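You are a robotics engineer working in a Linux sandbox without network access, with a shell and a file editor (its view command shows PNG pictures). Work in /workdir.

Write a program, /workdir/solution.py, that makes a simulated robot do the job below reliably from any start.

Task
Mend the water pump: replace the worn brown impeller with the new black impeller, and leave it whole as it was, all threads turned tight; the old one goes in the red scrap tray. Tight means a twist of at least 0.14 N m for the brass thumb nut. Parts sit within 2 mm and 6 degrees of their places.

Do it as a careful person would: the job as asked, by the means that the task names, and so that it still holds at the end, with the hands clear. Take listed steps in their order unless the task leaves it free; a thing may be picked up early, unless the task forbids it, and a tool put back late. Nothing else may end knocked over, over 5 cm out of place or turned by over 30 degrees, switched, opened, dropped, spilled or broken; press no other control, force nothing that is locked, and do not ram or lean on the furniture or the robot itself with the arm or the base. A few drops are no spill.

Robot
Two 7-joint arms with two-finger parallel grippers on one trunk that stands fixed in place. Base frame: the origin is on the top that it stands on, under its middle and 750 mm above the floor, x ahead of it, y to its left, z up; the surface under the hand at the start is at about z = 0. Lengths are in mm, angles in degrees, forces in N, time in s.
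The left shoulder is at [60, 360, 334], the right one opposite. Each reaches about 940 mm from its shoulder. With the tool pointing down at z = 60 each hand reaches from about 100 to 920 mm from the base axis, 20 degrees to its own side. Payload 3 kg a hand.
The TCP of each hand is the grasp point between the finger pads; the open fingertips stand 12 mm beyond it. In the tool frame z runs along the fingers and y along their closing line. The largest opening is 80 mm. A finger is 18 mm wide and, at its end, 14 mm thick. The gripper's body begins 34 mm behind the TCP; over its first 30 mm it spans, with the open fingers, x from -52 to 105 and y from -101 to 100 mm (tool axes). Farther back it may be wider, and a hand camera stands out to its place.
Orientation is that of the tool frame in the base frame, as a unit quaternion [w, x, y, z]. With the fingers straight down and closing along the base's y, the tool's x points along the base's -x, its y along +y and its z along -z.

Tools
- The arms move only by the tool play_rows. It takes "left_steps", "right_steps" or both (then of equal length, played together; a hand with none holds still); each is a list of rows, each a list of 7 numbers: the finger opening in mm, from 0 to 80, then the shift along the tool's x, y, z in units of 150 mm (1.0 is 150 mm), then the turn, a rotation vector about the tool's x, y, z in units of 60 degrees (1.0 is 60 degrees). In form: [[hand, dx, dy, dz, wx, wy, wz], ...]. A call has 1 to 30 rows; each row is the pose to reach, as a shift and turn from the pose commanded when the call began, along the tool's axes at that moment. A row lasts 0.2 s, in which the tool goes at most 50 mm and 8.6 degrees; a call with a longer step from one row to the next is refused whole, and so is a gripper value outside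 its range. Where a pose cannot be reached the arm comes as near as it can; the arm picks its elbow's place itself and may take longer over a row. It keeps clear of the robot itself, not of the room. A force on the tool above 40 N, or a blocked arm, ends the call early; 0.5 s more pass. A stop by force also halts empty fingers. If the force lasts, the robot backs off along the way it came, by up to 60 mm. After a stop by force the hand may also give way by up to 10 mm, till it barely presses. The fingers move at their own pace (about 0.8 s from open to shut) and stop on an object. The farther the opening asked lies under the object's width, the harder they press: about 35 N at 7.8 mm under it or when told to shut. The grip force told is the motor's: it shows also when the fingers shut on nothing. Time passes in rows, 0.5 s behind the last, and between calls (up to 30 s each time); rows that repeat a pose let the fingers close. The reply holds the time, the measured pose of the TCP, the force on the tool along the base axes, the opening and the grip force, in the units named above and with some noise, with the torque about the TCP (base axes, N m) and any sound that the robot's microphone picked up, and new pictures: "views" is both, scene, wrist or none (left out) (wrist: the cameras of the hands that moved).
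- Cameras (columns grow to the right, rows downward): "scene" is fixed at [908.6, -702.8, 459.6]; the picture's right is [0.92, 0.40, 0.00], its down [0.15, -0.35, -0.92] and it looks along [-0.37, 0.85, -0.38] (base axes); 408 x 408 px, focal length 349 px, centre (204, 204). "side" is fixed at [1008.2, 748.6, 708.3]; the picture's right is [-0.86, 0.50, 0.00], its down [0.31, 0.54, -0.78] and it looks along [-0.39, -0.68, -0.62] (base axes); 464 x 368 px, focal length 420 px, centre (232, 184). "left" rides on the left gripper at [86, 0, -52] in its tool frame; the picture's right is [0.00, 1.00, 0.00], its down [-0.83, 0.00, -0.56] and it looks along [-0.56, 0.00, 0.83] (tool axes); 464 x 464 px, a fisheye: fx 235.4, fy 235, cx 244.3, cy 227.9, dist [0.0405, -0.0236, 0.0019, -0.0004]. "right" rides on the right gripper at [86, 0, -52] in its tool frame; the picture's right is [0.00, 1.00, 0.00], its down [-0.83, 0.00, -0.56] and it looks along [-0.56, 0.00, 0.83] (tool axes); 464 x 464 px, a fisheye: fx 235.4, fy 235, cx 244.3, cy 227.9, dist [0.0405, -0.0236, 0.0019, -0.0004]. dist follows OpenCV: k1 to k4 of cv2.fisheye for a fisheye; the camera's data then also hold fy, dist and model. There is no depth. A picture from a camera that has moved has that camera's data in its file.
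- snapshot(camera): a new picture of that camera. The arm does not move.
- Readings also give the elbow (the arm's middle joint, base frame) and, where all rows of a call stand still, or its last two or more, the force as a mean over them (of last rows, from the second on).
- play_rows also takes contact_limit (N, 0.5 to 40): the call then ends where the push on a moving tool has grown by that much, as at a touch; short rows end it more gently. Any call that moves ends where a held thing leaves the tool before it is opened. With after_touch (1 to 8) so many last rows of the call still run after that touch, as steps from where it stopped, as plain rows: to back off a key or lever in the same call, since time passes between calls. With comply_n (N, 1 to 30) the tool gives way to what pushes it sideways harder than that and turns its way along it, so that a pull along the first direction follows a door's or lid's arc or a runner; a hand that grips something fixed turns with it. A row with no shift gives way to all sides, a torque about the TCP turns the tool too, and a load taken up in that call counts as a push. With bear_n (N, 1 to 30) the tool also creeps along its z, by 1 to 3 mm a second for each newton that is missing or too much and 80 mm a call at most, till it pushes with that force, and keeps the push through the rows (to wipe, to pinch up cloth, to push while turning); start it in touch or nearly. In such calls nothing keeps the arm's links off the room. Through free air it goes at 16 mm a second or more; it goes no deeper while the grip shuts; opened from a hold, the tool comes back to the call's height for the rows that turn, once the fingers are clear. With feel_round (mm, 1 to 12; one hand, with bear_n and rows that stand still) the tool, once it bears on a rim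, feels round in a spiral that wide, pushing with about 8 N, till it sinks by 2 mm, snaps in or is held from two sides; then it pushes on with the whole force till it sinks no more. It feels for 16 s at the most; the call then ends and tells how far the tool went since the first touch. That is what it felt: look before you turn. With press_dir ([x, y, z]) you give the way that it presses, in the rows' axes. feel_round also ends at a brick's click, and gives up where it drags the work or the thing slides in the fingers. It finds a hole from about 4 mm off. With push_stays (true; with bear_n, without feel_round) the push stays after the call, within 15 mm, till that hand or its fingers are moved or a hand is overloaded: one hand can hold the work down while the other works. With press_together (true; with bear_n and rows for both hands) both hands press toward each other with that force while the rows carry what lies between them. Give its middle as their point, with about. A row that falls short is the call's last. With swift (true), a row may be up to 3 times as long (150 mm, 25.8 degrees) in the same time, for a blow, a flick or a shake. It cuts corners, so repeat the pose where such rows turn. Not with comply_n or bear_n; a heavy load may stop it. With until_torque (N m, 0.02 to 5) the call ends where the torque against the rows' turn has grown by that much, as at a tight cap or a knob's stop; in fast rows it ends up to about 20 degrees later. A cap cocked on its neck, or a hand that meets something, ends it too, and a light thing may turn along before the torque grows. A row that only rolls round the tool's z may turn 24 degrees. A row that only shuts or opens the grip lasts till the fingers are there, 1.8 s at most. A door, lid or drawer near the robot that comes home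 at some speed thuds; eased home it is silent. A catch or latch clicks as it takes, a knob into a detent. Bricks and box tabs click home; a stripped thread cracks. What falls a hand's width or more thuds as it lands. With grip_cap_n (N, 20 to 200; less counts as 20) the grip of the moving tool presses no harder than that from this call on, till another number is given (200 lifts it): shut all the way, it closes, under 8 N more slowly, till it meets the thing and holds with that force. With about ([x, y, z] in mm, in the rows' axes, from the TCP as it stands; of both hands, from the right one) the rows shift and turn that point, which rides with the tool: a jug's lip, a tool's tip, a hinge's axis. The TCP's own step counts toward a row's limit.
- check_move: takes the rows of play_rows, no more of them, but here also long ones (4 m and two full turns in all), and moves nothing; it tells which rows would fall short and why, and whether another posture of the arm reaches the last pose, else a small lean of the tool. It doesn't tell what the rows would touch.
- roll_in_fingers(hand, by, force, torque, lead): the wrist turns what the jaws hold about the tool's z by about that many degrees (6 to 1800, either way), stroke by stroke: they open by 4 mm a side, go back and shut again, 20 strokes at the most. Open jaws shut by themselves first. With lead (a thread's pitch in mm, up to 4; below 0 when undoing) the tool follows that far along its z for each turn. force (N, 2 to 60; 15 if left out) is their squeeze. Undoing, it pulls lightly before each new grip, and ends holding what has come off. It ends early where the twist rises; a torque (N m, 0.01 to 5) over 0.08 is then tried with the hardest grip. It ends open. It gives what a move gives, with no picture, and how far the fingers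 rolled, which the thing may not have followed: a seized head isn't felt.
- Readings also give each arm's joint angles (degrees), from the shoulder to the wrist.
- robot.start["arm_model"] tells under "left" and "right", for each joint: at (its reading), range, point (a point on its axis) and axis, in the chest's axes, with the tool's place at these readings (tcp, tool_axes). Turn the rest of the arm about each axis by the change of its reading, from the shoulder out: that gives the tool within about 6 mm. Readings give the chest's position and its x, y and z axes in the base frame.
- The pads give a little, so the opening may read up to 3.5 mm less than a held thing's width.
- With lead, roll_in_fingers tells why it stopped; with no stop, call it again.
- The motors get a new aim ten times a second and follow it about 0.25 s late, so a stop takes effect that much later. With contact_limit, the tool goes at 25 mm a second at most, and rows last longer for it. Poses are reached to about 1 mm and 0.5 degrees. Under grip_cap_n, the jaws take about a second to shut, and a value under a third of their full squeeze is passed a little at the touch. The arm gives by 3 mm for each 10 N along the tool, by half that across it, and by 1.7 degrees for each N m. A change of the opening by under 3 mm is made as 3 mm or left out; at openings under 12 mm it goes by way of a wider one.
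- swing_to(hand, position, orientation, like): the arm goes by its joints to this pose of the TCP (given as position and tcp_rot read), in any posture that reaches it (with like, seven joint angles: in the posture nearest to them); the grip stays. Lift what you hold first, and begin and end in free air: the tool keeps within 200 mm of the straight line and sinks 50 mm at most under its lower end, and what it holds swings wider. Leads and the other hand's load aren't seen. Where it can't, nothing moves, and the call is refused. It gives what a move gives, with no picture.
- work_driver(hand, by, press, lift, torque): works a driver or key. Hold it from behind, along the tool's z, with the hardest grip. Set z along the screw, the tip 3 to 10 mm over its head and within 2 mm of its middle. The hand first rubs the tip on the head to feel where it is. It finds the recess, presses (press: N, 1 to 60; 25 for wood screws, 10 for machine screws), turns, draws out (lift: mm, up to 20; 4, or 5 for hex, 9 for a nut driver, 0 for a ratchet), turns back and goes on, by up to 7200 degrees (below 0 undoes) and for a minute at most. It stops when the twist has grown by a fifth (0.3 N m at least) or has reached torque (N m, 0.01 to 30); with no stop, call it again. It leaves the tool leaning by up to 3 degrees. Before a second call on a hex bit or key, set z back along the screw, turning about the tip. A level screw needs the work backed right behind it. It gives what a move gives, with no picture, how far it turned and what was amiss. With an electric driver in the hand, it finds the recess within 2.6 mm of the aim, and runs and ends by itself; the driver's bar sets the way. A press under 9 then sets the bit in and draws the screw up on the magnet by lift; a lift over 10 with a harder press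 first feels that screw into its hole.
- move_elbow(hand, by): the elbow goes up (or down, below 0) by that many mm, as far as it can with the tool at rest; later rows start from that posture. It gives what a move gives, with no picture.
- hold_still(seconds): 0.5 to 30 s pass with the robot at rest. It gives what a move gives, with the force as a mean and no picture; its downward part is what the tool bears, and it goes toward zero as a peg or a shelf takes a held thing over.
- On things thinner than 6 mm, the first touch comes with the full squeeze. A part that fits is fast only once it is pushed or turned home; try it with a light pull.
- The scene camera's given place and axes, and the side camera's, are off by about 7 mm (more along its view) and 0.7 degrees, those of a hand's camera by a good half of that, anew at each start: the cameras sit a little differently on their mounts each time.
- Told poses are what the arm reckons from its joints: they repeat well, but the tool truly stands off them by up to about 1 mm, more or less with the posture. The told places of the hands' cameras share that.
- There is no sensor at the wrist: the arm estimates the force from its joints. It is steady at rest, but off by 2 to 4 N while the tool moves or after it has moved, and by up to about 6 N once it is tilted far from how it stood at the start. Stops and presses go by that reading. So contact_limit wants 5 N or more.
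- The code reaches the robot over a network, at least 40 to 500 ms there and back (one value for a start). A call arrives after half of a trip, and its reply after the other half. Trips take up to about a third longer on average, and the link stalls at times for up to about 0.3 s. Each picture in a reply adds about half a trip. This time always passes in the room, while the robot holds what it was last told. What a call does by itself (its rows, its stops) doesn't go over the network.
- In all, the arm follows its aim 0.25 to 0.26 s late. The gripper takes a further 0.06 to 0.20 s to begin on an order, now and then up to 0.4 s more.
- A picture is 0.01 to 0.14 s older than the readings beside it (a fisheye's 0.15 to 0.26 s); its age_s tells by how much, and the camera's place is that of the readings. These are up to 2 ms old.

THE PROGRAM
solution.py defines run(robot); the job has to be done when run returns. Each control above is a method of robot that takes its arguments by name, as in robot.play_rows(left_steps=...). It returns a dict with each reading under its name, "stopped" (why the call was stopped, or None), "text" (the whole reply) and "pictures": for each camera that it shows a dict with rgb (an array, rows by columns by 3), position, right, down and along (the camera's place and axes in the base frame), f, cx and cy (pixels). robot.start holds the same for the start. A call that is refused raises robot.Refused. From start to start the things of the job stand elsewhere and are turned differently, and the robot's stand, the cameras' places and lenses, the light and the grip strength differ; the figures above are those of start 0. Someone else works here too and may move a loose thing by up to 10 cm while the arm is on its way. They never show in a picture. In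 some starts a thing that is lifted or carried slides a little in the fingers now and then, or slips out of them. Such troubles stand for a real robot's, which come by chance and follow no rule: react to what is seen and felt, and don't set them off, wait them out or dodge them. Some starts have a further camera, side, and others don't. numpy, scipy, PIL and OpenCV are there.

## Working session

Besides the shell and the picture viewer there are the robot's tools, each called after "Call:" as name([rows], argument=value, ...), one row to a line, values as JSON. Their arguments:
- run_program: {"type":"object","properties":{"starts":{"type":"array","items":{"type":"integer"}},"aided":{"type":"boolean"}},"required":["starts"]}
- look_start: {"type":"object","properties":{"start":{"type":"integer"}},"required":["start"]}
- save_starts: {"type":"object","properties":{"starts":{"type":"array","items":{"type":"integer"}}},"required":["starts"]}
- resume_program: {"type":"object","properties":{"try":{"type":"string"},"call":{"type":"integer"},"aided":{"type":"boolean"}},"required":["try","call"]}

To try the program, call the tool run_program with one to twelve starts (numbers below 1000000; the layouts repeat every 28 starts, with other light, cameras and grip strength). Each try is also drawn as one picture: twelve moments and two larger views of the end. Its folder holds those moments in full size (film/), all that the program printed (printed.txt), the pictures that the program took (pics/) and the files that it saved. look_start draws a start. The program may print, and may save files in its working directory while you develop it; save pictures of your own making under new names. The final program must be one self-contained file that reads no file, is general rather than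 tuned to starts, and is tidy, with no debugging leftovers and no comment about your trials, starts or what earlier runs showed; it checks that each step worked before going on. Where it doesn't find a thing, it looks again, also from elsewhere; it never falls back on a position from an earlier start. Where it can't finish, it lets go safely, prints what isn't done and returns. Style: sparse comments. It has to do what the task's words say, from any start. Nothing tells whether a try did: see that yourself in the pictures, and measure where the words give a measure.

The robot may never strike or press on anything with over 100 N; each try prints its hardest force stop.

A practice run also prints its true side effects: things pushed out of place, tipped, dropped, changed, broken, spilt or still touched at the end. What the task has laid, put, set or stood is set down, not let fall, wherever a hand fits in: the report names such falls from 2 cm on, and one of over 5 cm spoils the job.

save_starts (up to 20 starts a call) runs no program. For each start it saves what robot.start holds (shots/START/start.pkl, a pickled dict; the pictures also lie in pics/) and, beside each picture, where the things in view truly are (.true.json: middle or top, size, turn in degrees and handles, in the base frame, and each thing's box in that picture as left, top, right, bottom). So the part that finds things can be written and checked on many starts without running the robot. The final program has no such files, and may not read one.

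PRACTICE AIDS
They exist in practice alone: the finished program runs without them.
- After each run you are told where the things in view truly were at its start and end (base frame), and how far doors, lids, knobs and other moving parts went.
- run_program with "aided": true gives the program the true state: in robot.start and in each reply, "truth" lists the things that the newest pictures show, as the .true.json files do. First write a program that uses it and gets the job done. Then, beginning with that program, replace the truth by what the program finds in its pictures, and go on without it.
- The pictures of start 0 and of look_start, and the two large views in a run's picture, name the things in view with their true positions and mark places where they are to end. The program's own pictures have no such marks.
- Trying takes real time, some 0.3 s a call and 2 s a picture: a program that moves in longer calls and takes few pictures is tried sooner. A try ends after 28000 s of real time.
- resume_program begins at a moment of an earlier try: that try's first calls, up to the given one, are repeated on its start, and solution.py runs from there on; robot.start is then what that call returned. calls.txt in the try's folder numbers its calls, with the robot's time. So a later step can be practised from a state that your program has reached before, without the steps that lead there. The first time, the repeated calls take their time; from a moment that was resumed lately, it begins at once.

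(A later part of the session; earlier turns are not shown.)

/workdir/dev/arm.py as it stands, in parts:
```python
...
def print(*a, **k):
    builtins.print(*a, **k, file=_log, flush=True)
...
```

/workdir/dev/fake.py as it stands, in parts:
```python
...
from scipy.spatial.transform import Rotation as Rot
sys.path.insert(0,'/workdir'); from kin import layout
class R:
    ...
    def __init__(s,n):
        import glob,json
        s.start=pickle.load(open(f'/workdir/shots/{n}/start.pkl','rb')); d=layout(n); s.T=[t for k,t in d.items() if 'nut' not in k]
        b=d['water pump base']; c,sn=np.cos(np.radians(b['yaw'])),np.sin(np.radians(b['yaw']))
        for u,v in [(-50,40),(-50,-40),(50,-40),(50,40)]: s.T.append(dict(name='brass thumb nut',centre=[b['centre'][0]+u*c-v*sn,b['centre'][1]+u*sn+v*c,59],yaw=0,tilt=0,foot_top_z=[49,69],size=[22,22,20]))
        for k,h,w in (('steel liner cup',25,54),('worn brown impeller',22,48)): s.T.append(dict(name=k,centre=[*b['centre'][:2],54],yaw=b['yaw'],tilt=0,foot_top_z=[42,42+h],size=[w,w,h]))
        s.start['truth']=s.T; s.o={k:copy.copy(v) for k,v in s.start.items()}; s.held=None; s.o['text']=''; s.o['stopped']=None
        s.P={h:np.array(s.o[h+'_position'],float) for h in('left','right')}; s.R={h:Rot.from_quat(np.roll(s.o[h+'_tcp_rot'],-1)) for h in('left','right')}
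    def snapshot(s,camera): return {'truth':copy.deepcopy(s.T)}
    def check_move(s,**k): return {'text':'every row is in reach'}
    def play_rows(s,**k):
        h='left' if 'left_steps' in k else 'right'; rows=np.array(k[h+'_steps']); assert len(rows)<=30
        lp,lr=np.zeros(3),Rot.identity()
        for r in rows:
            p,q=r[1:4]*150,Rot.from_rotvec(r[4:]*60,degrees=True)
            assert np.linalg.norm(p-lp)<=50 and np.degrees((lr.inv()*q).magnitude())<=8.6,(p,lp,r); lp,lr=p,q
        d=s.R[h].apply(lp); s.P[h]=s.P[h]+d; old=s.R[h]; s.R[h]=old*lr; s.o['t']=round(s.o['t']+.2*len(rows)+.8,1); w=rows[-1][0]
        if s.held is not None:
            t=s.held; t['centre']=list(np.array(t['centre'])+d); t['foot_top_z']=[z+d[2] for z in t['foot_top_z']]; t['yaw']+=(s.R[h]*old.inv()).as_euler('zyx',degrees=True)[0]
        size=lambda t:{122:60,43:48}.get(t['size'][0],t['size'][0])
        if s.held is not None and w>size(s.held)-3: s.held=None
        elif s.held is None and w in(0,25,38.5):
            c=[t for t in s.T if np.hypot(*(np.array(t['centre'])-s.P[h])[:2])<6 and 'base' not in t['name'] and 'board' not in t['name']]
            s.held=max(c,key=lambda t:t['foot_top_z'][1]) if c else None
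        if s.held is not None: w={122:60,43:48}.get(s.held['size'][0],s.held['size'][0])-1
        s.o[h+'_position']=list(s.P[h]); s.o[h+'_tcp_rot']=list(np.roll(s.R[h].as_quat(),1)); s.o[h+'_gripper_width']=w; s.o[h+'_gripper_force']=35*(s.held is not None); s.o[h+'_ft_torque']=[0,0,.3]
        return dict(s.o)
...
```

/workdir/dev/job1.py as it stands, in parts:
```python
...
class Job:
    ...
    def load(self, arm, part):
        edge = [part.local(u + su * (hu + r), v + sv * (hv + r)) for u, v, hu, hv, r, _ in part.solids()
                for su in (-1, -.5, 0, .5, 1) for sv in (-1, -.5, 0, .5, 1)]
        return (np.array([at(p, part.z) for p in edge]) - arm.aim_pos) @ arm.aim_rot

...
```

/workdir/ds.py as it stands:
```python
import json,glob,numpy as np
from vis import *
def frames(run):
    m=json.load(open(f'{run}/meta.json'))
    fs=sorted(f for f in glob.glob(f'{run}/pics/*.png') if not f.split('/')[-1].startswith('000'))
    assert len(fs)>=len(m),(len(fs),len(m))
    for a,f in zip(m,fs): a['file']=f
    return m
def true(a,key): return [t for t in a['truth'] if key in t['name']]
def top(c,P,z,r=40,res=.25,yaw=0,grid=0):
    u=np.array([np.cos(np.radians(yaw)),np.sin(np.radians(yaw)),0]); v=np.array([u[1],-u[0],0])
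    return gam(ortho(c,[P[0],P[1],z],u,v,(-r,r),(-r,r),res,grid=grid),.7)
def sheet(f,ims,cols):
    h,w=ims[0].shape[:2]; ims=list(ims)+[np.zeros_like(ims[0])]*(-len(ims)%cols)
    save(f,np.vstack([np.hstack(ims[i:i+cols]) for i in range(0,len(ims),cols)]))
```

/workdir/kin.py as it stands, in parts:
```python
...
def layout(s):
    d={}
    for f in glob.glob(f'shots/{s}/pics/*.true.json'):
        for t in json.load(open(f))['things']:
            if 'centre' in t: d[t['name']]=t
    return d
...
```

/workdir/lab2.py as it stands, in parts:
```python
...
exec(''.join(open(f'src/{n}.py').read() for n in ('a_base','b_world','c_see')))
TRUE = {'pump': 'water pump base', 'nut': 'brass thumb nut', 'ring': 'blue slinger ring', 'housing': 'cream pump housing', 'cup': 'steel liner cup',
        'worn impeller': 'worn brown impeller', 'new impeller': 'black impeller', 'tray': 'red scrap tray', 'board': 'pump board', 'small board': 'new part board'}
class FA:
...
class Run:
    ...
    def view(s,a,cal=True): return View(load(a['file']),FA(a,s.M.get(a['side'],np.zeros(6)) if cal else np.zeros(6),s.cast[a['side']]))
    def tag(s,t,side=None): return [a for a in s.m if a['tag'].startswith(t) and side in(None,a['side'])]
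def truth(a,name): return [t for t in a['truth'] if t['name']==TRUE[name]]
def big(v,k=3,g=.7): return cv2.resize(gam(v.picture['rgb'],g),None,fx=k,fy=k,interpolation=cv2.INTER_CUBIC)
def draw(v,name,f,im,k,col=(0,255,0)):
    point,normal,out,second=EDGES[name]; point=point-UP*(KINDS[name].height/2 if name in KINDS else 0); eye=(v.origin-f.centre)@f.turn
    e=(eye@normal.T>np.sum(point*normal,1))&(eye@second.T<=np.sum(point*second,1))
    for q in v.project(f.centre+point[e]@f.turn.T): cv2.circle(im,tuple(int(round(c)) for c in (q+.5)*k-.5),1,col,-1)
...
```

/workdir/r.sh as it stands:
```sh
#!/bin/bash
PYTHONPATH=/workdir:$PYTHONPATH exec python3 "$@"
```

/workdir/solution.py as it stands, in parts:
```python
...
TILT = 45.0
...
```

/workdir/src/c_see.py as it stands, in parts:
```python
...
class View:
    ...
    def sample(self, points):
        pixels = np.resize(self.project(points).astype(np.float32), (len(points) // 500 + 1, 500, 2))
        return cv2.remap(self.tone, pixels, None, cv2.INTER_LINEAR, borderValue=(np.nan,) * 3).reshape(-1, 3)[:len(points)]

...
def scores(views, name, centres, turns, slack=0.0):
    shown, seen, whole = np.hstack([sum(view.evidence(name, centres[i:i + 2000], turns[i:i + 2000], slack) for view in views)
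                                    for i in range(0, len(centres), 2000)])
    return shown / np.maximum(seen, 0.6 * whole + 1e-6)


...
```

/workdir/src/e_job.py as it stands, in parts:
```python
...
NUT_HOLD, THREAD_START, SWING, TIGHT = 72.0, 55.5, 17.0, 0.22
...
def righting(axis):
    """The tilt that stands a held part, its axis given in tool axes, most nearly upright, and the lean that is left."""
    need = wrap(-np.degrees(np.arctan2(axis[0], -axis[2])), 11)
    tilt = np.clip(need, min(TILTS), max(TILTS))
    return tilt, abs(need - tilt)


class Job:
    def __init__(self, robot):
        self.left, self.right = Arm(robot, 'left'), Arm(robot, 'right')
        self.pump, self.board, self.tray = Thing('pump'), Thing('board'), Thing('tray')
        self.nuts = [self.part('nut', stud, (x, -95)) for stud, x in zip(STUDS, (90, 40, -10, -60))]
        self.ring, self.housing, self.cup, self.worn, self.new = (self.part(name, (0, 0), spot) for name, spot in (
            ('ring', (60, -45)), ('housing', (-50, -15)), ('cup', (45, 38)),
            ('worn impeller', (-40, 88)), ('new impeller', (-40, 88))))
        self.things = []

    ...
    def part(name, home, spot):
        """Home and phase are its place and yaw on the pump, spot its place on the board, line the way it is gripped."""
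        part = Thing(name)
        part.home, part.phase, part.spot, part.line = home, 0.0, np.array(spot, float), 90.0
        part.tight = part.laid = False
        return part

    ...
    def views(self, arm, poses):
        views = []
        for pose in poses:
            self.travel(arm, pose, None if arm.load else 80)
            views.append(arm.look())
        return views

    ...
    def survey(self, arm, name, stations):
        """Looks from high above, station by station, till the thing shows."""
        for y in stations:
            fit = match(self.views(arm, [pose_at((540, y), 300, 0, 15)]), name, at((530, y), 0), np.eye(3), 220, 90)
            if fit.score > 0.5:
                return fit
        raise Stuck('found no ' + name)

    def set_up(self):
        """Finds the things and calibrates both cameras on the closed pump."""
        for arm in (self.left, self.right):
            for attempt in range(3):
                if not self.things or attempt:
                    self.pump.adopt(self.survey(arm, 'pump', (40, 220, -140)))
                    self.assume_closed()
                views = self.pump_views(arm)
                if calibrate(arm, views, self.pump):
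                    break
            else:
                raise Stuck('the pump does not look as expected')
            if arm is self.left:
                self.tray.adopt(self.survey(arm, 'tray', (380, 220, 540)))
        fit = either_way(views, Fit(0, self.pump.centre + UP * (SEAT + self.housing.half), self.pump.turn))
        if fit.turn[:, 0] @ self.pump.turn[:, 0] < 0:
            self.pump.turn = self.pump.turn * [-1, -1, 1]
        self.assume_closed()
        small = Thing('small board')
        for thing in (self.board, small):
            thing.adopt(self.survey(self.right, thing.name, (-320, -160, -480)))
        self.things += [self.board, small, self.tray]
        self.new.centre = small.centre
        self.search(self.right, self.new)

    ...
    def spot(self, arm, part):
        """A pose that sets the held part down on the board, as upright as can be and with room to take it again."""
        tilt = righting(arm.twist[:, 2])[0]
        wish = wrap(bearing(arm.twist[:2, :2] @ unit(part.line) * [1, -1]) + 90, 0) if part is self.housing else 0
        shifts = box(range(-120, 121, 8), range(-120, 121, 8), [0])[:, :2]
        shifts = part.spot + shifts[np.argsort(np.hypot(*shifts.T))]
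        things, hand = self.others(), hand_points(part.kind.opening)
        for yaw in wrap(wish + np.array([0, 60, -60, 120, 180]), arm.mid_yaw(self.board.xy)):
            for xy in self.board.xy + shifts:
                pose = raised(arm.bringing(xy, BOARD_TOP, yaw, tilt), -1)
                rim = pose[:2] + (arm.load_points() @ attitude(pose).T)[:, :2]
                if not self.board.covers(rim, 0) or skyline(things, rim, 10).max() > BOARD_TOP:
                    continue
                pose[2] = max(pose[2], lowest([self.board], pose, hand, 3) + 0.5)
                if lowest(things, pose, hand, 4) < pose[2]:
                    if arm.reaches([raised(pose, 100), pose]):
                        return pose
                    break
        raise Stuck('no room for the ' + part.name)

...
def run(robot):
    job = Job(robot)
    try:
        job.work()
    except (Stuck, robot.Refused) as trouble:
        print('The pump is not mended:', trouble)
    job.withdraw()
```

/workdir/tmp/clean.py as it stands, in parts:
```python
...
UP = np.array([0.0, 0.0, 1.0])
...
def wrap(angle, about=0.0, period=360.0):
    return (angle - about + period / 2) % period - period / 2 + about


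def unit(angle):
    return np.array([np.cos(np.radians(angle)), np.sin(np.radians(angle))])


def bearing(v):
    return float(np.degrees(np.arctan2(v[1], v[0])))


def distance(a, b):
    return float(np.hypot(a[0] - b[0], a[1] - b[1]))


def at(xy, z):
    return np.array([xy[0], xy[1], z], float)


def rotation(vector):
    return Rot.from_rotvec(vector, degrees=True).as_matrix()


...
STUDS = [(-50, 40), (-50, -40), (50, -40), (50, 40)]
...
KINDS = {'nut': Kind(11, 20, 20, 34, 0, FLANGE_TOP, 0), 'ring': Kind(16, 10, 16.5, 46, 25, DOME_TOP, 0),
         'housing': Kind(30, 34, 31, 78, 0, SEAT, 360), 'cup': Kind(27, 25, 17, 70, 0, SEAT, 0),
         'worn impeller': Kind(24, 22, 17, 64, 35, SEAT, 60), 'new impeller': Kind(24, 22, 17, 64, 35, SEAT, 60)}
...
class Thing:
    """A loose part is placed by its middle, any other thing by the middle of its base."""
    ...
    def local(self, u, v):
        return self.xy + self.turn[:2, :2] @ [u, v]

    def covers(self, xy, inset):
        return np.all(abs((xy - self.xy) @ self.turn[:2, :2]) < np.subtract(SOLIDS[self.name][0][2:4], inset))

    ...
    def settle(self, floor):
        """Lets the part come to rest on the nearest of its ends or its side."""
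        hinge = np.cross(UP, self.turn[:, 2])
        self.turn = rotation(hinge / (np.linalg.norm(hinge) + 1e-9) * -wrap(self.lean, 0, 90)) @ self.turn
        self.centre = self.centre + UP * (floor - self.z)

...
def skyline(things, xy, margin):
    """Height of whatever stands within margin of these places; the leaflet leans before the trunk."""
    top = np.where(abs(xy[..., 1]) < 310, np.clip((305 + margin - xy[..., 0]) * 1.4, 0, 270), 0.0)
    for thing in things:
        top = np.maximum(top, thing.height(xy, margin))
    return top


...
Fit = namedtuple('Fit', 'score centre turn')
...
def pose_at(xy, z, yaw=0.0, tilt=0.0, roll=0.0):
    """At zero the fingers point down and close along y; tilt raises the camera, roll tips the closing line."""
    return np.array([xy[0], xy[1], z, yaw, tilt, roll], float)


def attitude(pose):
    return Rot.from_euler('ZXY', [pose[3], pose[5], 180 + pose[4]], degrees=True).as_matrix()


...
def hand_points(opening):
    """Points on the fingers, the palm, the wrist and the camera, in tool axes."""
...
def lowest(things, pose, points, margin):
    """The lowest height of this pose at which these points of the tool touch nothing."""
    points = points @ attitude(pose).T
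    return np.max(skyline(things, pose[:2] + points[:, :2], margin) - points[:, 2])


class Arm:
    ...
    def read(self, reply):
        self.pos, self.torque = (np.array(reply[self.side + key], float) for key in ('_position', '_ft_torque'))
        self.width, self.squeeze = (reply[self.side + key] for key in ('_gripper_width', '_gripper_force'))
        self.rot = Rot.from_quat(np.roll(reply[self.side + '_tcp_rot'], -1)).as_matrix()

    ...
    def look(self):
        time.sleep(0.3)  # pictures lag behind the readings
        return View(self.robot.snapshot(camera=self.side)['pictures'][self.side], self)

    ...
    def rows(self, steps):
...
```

```bash
cd /workdir; python3 - <<'E'
s=open('src/e_job.py').read()
s=s.replace("wrap(-np.degrees(np.arctan2(axis[0], -axis[2])), 11)","wrap(np.degrees(np.arctan2(axis[0], -axis[2])), 11)")
s=s.replace("wish = wrap(bearing(arm.twist[:2, :2] @ unit(part.line) * [1, -1]) + 90, 0) if part is self.housing else 0",
 "line = attitude(pose_at((0, 0), 0, 0, tilt)) @ arm.twist[:, :2] @ unit(part.line)\n        wish = 90 - bearing(line) if part is self.housing else 0")
open('src/e_job.py','w').write(s)
E
cat > dev/fake2.py <<'E'
# logic test: kinematic robot, vision replaced by truth; slips and moves by chance
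import sys,pickle,copy,types,traceback,numpy as np
sys.path.insert(0,'/workdir'); from kin import layout
src=''.join(open(f'/workdir/src/{n}.py').read() for n in('a_base','b_world','c_see','d_arm','e_job')); open('/workdir/tmp/clean.py','w').write(src)
exec(compile(src,'/workdir/tmp/clean.py','exec'))
time=types.SimpleNamespace(sleep=lambda s:0); np.set_printoptions(suppress=True,precision=1,linewidth=200)
class View:
    def __init__(s,p,arm): s.picture={'rgb':np.zeros((464,464,3))}; s.hidden=[]
    def hide(s,p): s.hidden.append(p.mean(0))
def calibrate(arm,views,pump): return True
def visible(t):
    if 'impeller' in t.name and t.mounted and W.get('cup').mounted: return False
    return not(t.name=='cup' and t.mounted and W.get('housing').mounted)
def match(views,name,centre,turn,reach,swing=0,rise=0,tip=0):
    for t in W.T:
        if t.name!=name.replace('open ','') or not visible(t): continue
        per={'housing':360,'nut':0,'ring':0,'cup':0,'worn impeller':60,'new impeller':60}.get(t.name,180)
        d=t.centre-centre; dy=wrap(t.yaw-bearing(turn[:,0]),0,per) if per else 0; a=t.turn[:,2]@turn[:,2]
        if t.name in('ring','new impeller'): a=abs(a)
        if t.lean>5 and t.kind: dy=0
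        if max(abs(d[:2]))<reach+2 and abs(d[2])<rise+7 and abs(dy)<swing+5 and a>.95:
            return Fit(.7,centre+d*[1,1,rise>0]+G.normal(0,.3,3)*[1,1,rise>0],rotation(UP*dy)@turn)
    return Fit(.1,centre,turn)
def hunt(views,part,things,xy,reach):
    for t in W.T:
        if t.name==part.name and max(abs(t.xy-xy))<reach and all(distance(h,t.xy)>8 for h in views[0].hidden): return Fit(.7,t.centre+G.normal(0,.3,3),t.turn.copy())
    return Fit(.1,at(xy,10),np.eye(3))
class World:
    class Refused(Exception): pass
    def get(s,n): return [t for t in s.T if t.name==n][0]
    def __init__(s,n,slip):
        s.start=pickle.load(open(f'/workdir/shots/{n}/start.pkl','rb')); d=layout(n); s.slip=slip; s.ev=[]; s.pics=0; s.moved=not slip
        mk=lambda k,name,dy=0:Thing(name,d[k]['centre'][:2],0,d[k]['yaw']+dy)
        p=s.pump=mk('water pump base','pump'); s.T=[p,mk('pump board','board',-90),mk('new part board','small board'),mk('red scrap tray','tray')]
        for name,h in [('ring',(0,0)),('housing',(0,0)),('cup',(0,0)),('worn impeller',(0,0))]+[('nut',h) for h in STUDS]:
            t=Thing(name,p.local(*h),KINDS[name].seat,p.yaw+30*('imp' in name)); t.mounted=True; t.tight=name=='nut'; s.T.append(t)
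        t=mk('black impeller','new impeller',30); t.turn=rotation([d['black impeller']['tilt'],0,0])@t.turn; t.centre[2]=d['black impeller']['centre'][2]; s.T.append(t)
        s.o={k:copy.copy(v) for k,v in s.start.items()}; s.held=None
        s.P={h:np.array(s.o[h+'_position'],float) for h in('left','right')}; s.R={h:Rot.from_quat(np.roll(s.o[h+'_tcp_rot'],-1)) for h in('left','right')}
    def snapshot(s,camera):
        s.pics+=1; s.o['t']+=1.5
        c=[t for t in s.T if t.kind and not t.mounted and t is not s.held and distance(t.xy,s.P[camera])<6 and t.name!='worn impeller']
        if c and not s.moved and G.random()<.1: s.moved=True; s.land(c[0],100,False); s.ev.append('moved '+c[0].name)
        return {'pictures':{camera:None}}
    def check_move(s,**k): s.o['t']+=.4; return {'text':'every row is in reach'}
    def axis(s,t): return [h for h in (STUDS if t.name=='nut' else [(0,0)]) if distance(s.pump.local(*h),t.xy)<2.5 and t.lean<8]
    def floor(s,t):
        if s.axis(t): return THREAD_START if t.name=='nut' else t.kind.seat
        return float(skyline([o for o in s.T if o is not t and (not o.kind or o.mounted)],t.xy[None],0)[0])
    def land(s,t,r,tumble):
        while True:
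            t.centre=t.centre+at(G.uniform(-r,r,2),0); t.centre[0]=np.clip(t.centre[0],370,700)
            if all(distance(t.xy,o.xy)>o.kind.radius+t.kind.radius+35*('housing' in (t.name,o.name)) for o in s.T if o.kind and o is not t) and distance(t.xy,s.pump.xy)>125+40*(t.name=='housing'): break
        lean=G.choice([0,20] if t.name=='housing' else [0,90,180]) if tumble else 0
        t.turn=rotation(UP*G.uniform(0,360))@rotation([lean,0,0])@rotation(UP*G.uniform(0,360)*(t.kind.period!=60)); t.centre=t.centre+UP*(s.floor(t)-t.z); return lean
    def play_rows(s,contact_limit=None,**k):
        h='left' if 'left_steps' in k else 'right'; rows=np.array(k[h+'_steps']); assert 0<len(rows)<=30; s.o['stopped']=None; s.o['text']=''; s.o[h+'_ft_torque']=[0,0,0]
        lp,lr=np.zeros(3),Rot.identity(); P0,R0=s.P[h],s.R[h]; s.o['t']+=.2*len(rows)+.8
        near=[t for t in s.T if t.name=='nut' and t.mounted and distance(t.xy,P0)<4 and P0[2]<80]
        if len(rows)==30 and rows[0][0]==24 and near and not near[0].tight: near[0].centre[2]=np.clip(near[0].centre[2]-1.7*np.sign(rows[1][2]),59,65.5)
        for r in rows:
            p,q=r[1:4]*150,Rot.from_rotvec(r[4:]*60,degrees=True)
            assert np.linalg.norm(p-lp)<=50 and np.degrees((lr.inv()*q).magnitude())<=8.6,(p,lp,r); turn=(lr.inv()*q).as_rotvec()[2]; lp,lr=p,q
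            s.P[h],s.R[h]=P0+R0.apply(p),R0*q; w=r[0]; t=s.held; M=s.R[h].as_matrix()
            if t is not None and w>t.kind.grip+1:
                s.held=None; f=s.floor(t); t.mounted=bool(s.axis(t))
                if not(t.name=='nut' and t.mounted and t.z<f):
                    if t.z-f>8: s.ev.append('FALL %s %.0f'%(t.name,t.z-f))
                    t.settle(f)
            elif t is None and w in(0,25,35):
                c=[t for t in s.T if t.kind and t.kind.grip==w and distance(t.xy,s.P[h])<12 and abs(t.centre[2]+5-s.P[h][2])<14 and visible(t)]
                if c: t=s.held=c[-1] if len(c)==1 else max(c,key=lambda t:t.centre[2]); s.off=(t.centre-s.P[h])@M; s.tw=M.T@t.turn
            t=s.held
            if t is None:
                bad=lowest([o for o in s.T if distance(o.xy,s.P[h])>14 or not o.kind],np.r_[s.P[h],Rot.from_matrix(M*[-1,1,-1]).as_euler('ZXY',degrees=True)[[0,2,1]]],hand_points(w),0)-s.P[h][2]
                if bad>1 and not any(e.startswith('HIT') for e in s.ev[-1:]): s.ev.append('HIT %.0f %s'%(bad,s.P[h]))
                continue
            if t.name=='nut' and t.mounted and t.z<55:
                s.P[h]=at(s.P[h],min(s.P[h][2],76))
                if turn<-.01: t.tight=False
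                if turn>.01 and t.z<49.1: t.tight=True; s.o[h+'_ft_torque']=[0,0,.3]
                continue
            t.centre,t.turn=s.P[h]+M@s.off,M@s.tw; f=s.floor(t)
            if t.z>f+2: t.mounted=False
            if t.z<f-1.5 and np.linalg.norm(p)>0:
                s.P[h]=s.P[h]+UP*(f-t.z); t.centre=s.P[h]+M@s.off; s.o['stopped']='touch'
                if not contact_limit and not s.axis(t): s.ev.append('RAM '+t.name)
                break
            if not t.mounted and G.random()<s.slip:
                s.held=None; s.o['stopped']='left'; s.o['text']='the held thing left the tool'
                if s.axis(t): t.settle(f); t.mounted=True; s.ev.append('back '+t.name)
                else: s.ev.append('drop %s %d'%(t.name,s.land(t,60,True)))
                break
        s.o[h+'_position']=list(s.P[h]); s.o[h+'_tcp_rot']=list(np.roll(s.R[h].as_quat(),1)); s.o[h+'_gripper_width']=1.7*s.held.kind.radius if s.held else w; s.o[h+'_gripper_force']=20*(s.held is not None)
        return dict(s.o)
for n in eval(sys.argv[1]):
    G=np.random.default_rng(n); W=World(n%28,float(sys.argv[2]))
    try: run(W)
    except Exception: print(traceback.format_exc()[-700:])
    ok=all(t.mounted and t.z<t.kind.seat+1 and (t.name!='nut' or t.tight) and (t.name!='housing' or abs(wrap(t.yaw-W.pump.yaw))<3) for t in W.T if t.kind and t.name!='worn impeller') and W.get('tray').covers(W.get('worn impeller').xy,10)
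    print(n,'OK ' if ok else 'BAD','t %.0f pics %d'%(W.o['t'],W.pics),W.ev,flush=True)
E
time python3 dev/fake2.py "[0,2]" 0
```

```text
0 OK  t 1013 pics 70 []
2 OK  t 987 pics 70 []
real	0m48.042s
user	0m46.383s
sys	0m0.388s
```

```bash
cd /workdir; cat > src/z_debug.py <<'E'


# ================================================================ development logging
import json, sys, traceback, builtins
np.set_printoptions(suppress=True, precision=1, linewidth=200)
_log, META, STATE = open('log.txt', 'w'), [], {'t': 0, 'truth': [], 'depth': 0}
TRUE = {'pump': 'water pump base', 'open pump': 'water pump base', 'nut': 'brass thumb nut', 'ring': 'blue slinger ring', 'housing': 'cream pump housing', 'cup': 'steel liner cup',
        'worn impeller': 'worn brown impeller', 'new impeller': 'black impeller', 'tray': 'red scrap tray', 'board': 'pump board', 'small board': 'new part board'}
def log(*a): builtins.print('%4.0f' % STATE['t'] + ' ' * STATE['depth'], *a, file=_log, flush=True)
def versus(name, centre, turn):
    c = [t for t in STATE['truth'] if t['name'] == TRUE.get(name)]
    if not c: return ''
    t = min(c, key=lambda t: distance(t['centre'], centre)); e = centre - t['centre']
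    per = {'housing': 360, 'pump': 180, 'open pump': 180}.get(name, 60 if 'imp' in name else 0)
    return 'err %s' % (e if name in KINDS else e[:2]) + (' yaw %.1f' % wrap(bearing(turn[:, 0]) - t['yaw'] - 30 * (per == 60), 0, per) if per else '') + (' TILT %d' % t['tilt'] if t['tilt'] > 1 else '')
class Spy:
    def __init__(s, robot): s.r, s.start, s.Refused = robot, robot.start, robot.Refused
    def snapshot(s, camera):
        o = s.r.snapshot(camera=camera); arm = sys._getframe(1).f_locals['self']; f, tag = sys._getframe(2), []
        while f and len(tag) < 4: tag.append(f.f_code.co_name); f = f.f_back
        STATE['truth'] = [t for t in o.get('truth', []) if 'centre' in t and t['name'] in TRUE.values()]
        META.append({'n': len(META) + 1, 'tag': ' '.join(tag), 'side': camera, 'pos': list(arm.pos), 'rot': arm.rot.tolist(), 'w': arm.width, 't': STATE['t'], 'mount': list(arm.mount), 'cast': (np.zeros(3) + arm.cast).tolist(),
                     'truth': [{k: t[k] for k in ('name', 'centre', 'yaw', 'tilt', 'foot_top_z')} for t in STATE['truth']]})
        json.dump(META, open('meta.json', 'w')); return o
    def check_move(s, **k):
        o = s.r.check_move(**k)
        if 'short' in o['text']: log('~ no reach')
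        return o
    def play_rows(s, **k):
        o = s.r.play_rows(**k); STATE['t'] = o['t']; h = 'left' if 'left_steps' in k else 'right'; STATE['o'] = o
        notes = [l for l in o['text'].split('\n') if not l.startswith(('left_', 'right_', 'chest', 't:', 'right joints', 'left joints', 'stops so far'))]
        if notes and 'as much as' not in o['text']: log('!', [n.split('; the commanded')[0][-90:] for n in notes], np.array(o[h + '_position']), np.array(o[h + '_force']))
        return o
def spy(owner, name, after=None, before=None):
    f = getattr(owner, name) if owner else globals()[name]; static = owner and isinstance(owner.__dict__[name], staticmethod)
    def g(*a, **k):
        if before: before(*a, **k); STATE['depth'] += 1
        try: r = f(*a, **k)
        finally: STATE['depth'] -= bool(before)
        if after: after(r, *a, **k)
        return r
    if owner: setattr(owner, name, staticmethod(g) if static else g)
    else: globals()[name] = g
lean_of = lambda t: np.degrees(np.arccos(np.clip(t[2, 2], -1, 1)))
spy(None, 'match', lambda r, v, name, c, *a: sys._getframe(2).f_code.co_name != 'calibrate' and log('. #%d' % len(META), name, '%.2f' % r.score, 'd', r.centre - c, versus(name, r.centre, r.turn)))
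spy(None, 'hunt', lambda r, v, part, *a: log('. #%d hunt' % len(META), part.name, '%.2f' % r.score, r.centre, 'lean %.0f' % lean_of(r.turn), versus(part.name, r.centre, r.turn)))
spy(None, 'calibrate', lambda r, arm, v, p: log('calibrate', r, arm.mount, versus('pump', p.centre, p.turn)))
for n in ('lay_out', 'fit', 'scrap'): spy(Job, n, before=lambda job, part, n=n: log(n.upper(), part.name))
spy(Job, 'search', lambda r, job, arm, part: log('found', part.name, part.centre, 'lean %.0f' % part.lean, 'mounted' * part.mounted), lambda job, arm, part: log('SEARCH', part.name))
spy(Job, 'wring', lambda r, *a: log('wring %.2f' % r))
spy(Job, 'stroke', lambda r, job, nut, z, rise: rise and log('pull', job.right.pos - at(nut.xy, z + rise), job.right.width))
spy(Job, 'inspect', lambda r, job: log('inspect', [p.name for p in r]))
spy(Job, 'grasp', lambda r, job, arm, part, tilts, wish=None: (r is None or wish is not None) and log('grasp', r))
spy(Arm, 'ease', lambda r, arm, goal, *a: (not r or arm.load) and log('ease', arm.pos - goal[:3], np.array(STATE['o'][arm.side + '_force']), *(['w', arm.width, arm.squeeze] if arm.load else [])))
spy(Arm, 'feel', lambda r, arm: log('felt', arm.pos, arm.width))
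_run = run
def run(robot):
    try: _run(Spy(robot))
    except Exception: log(traceback.format_exc()); builtins.print(traceback.format_exc()[-200:])
    log('END')
E
cat > mk.sh <<'E'
#!/bin/bash
cd /workdir; cat src/[a-e]_*.py > tmp/clean.py
if [ "$1" = final ]; then cp tmp/clean.py solution.py; else cat tmp/clean.py src/z_debug.py "$@" > solution.py; fi
python3 -c "import ast;ast.parse(open('solution.py').read())"
E
chmod +x mk.sh; ./mk.sh; cat > tmp/d9.py <<'E'
from lab2 import *
for run in sorted(glob.glob('runs/01[358]_*')):
    r=Run(run); out=[]
    for a,name,y in zip(r.m[:3]+r.m[1:2],('tray','board','pump','small board'),(380,-320,20,-320)):
        t0=time.time(); f=match([r.view(a,False)],name,at((530,y),0),np.eye(3),220,90); t=truth(a,name)[0]
        out.append('%s %.2f e%.0f y%.0f %.0fs'%(name,f.score,distance(f.centre,t['centre']),wrap(bearing(f.turn[:,0])-t['yaw']+90*(name=='board'),0,180),time.time()-t0))
    print(run[5:],' | '.join(out),flush=True)
E
export OMP_NUM_THREADS=1 OPENBLAS_NUM_THREADS=1; (python3 dev/fake2.py "range(28)" 0.004 > tmp/o1.txt 2>&1 &); ./r.sh tmp/d9.py; cat tmp/o1.txt
```

```text
013_start28 tray 0.94 e8 y0 2s | board 0.76 e4 y-0 5s | pump 0.70 e3 y-0 6s | small board 0.71 e4 y0 2s
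013_start29 tray 0.88 e3 y0 2s | board 0.41 e5 y1 5s | pump 0.73 e4 y-0 6s | small board 0.70 e5 y0 2s
013_start30 tray 0.90 e4 y1 2s | board 0.42 e6 y-0 5s | pump 0.74 e1 y0 6s | small board 0.61 e7 y0 2s
013_start35 tray 0.94 e2 y1 2s | board 0.79 e2 y-0 4s | pump 0.75 e4 y-0 6s | small board 0.76 e3 y-0 2s
013_start45 tray 0.95 e3 y0 2s | board 0.74 e10 y0 4s | pump 0.67 e12 y-0 6s | small board 0.70 e14 y0 2s
013_start49 tray 0.85 e10 y-0 2s | board 0.77 e8 y-0 5s | pump 0.73 e8 y0 6s | small board 0.80 e8 y-1 2s
015_start31 tray 0.52 e2 y-0 2s | board 0.77 e9 y0 5s | pump 0.77 e7 y0 6s | small board 0.73 e8 y1 2s
015_start32 tray 0.75 e2 y-0 2s | board 0.83 e1 y0 5s | pump 0.78 e2 y0 7s | small board 0.78 e4 y1 2s
015_start33 tray 0.86 e7 y0 2s | board 0.81 e3 y0 5s | pump 0.83 e3 y1 7s | small board 0.74 e4 y1 2s
015_start36 tray 0.74 e5 y0 2s | board 0.78 e4 y0 5s | pump 0.78 e1 y-0 7s | small board 0.78 e3 y0 2s
018_start37 tray 0.73 e10 y0 2s | board 0.81 e2 y-0 5s | pump 0.79 e2 y-0 6s | small board 0.76 e2 y0 2s
018_start38 tray 0.88 e4 y1 2s | board 0.79 e2 y0 5s | pump 0.78 e3 y1 7s | small board 0.80 e3 y0 2s
018_start39 tray 0.73 e4 y0 2s | board 0.69 e7 y-0 5s | pump 0.80 e6 y-1 6s | small board 0.72 e6 y-0 2s
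018_start40 tray 0.61 e8 y-1 2s | board 0.81 e6 y0 5s | pump 0.78 e6 y1 6s | small board 0.79 e9 y-1 2s
018_start41 tray 0.78 e7 y-1 2s | board 0.62 e5 y0 5s | pump 0.79 e3 y0 6s | small board 0.75 e3 y-0 2s
018_start42 tray 0.89 e6 y1 2s | board 0.73 e4 y0 5s | pump 0.76 e4 y0 7s | small board 0.75 e4 y0 2s
0 OK  t 1031 pics 73 ['back nut']
1 OK  t 1102 pics 91 ['drop cup 0', 'drop worn impeller 0', 'back cup']
2 OK  t 1132 pics 89 ['back nut', 'moved new impeller', 'drop nut 90']
3 OK  t 1179 pics 97 ['back cup', 'drop new impeller 0', 'moved new impeller', 'drop new impeller 0', 'back ring', 'back nut']
4 OK  t 1073 pics 85 ['moved nut', 'back housing', 'drop worn impeller 90']
/workdir/tmp/clean.py:752: RuntimeWarning: invalid value encountered in arcsin
  yaw, roll = wrap(bearing(closing) - 90, arm.mid_yaw(part.xy)), np.degrees(np.arcsin(closing[2]))
5 OK  t 1186 pics 95 ['back nut', 'drop nut 0', 'drop nut 180', 'moved housing', 'drop new impeller 90']
6 OK  t 1147 pics 91 ['moved nut', 'back cup', 'drop housing 20', 'HIT 16 [ 417.5 -176.7   72.8]', 'drop nut 0']
7 OK  t 1198 pics 96 ['drop nut 90', 'moved nut', 'drop housing 0']
```

```bash
cd /workdir; cat > tmp/s1.py <<'E'
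from lab2 import *
ims=[]
for run,i,name in (('013_start29',1,'board'),('013_start30',1,'board'),('018_start41',1,'board'),('015_start31',0,'tray')):
    r=Run('runs/'+run); a=r.m[i]; v=r.view(a); t=truth(a,name)[0]; f=match([v],name,at(t['centre'],0),rotation(UP*(t['yaw']-90*(name=='board'))),15,3)
    im=big(v,1); draw(v,name,f,im,1); ims.append(im); c=v.sample(at(t['centre'],9)+box(range(-50,51,10),range(-50,51,10),[0]))@TONES; print(run,f.score,np.nanmedian(c,0),np.nanstd(c,0))
sheet('tmp/a.png',ims,4)
E
./r.sh tmp/s1.py
```

```text
013_start29 0.7606247963678147 [0.47 0.08 4.99] [0.02 0.01 0.05]
013_start30 0.7969386485699983 [0.46 0.08 5.11] [0.02 0.   0.05]
018_start41 0.778864956815283 [0.46 0.08 5.13] [0.02 0.   0.05]
015_start31 0.5243646175643812 [ 0.69 -0.29  4.88] [0.13 0.06 0.17]
```

View /workdir/tmp/a.png

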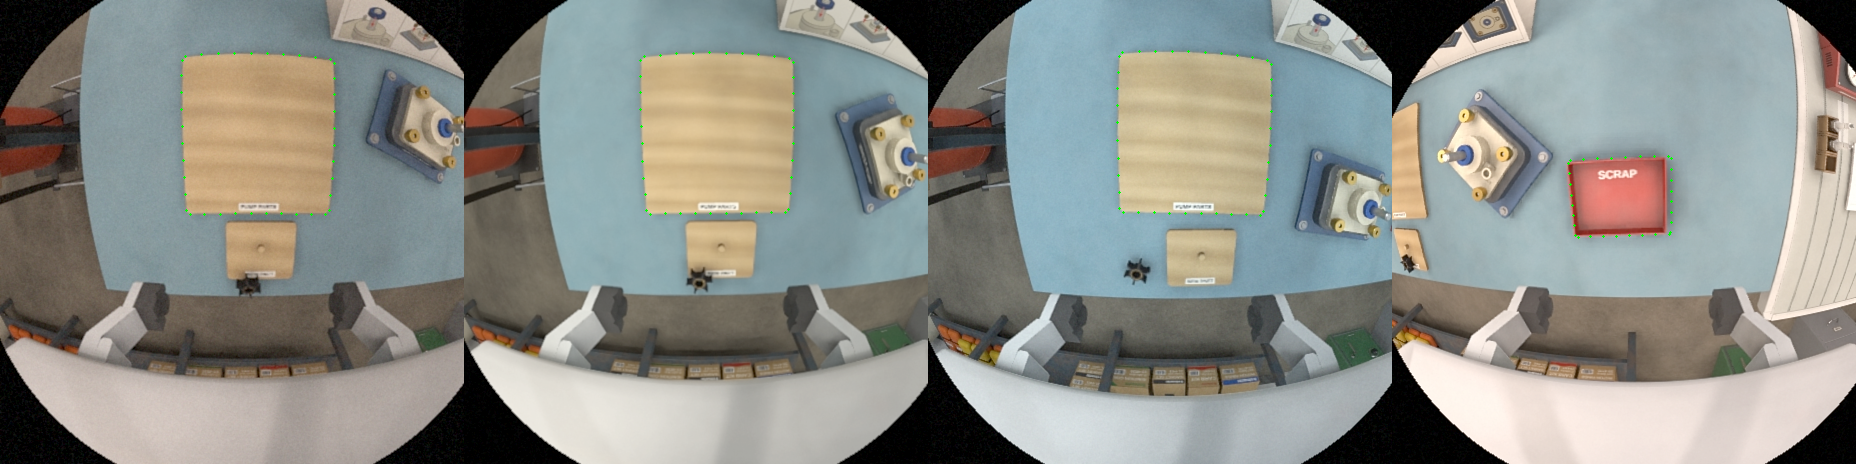

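```bash
cd /workdir; python3 - <<'E'
s=open('src/e_job.py').read()
s=s.replace('''            fit = match(self.views(arm, [pose_at((540, y), 300, 0, 15)]), name, at((530, y), 0), np.eye(3), 220, 90)
            if fit.score > 0.5:
''','''            views = self.views(arm, [pose_at((540, y), 300, 0, 15)])
            fit = match(views, name, at((530, y), 0), np.eye(3), 220, 90)
            if max(scores(views, name, fit.centre[None], fit.turn[None], slack)[0] for slack in (0, 6)) > 0.55:
''')
s=s.replace("np.degrees(np.arcsin(closing[2]))","bearing([np.hypot(*closing[:2]), closing[2]])")
open('src/e_job.py','w').write(s)
s=open('dev/fake2.py').read()
s=s.replace("def calibrate(arm","def scores(views,name,c,t,slack): return [match(views,name,c[0],t[0],3,3).score]\ndef calibrate(arm")
open('dev/fake2.py','w').write(s)
E
./mk.sh
```

```text
(no output)
```

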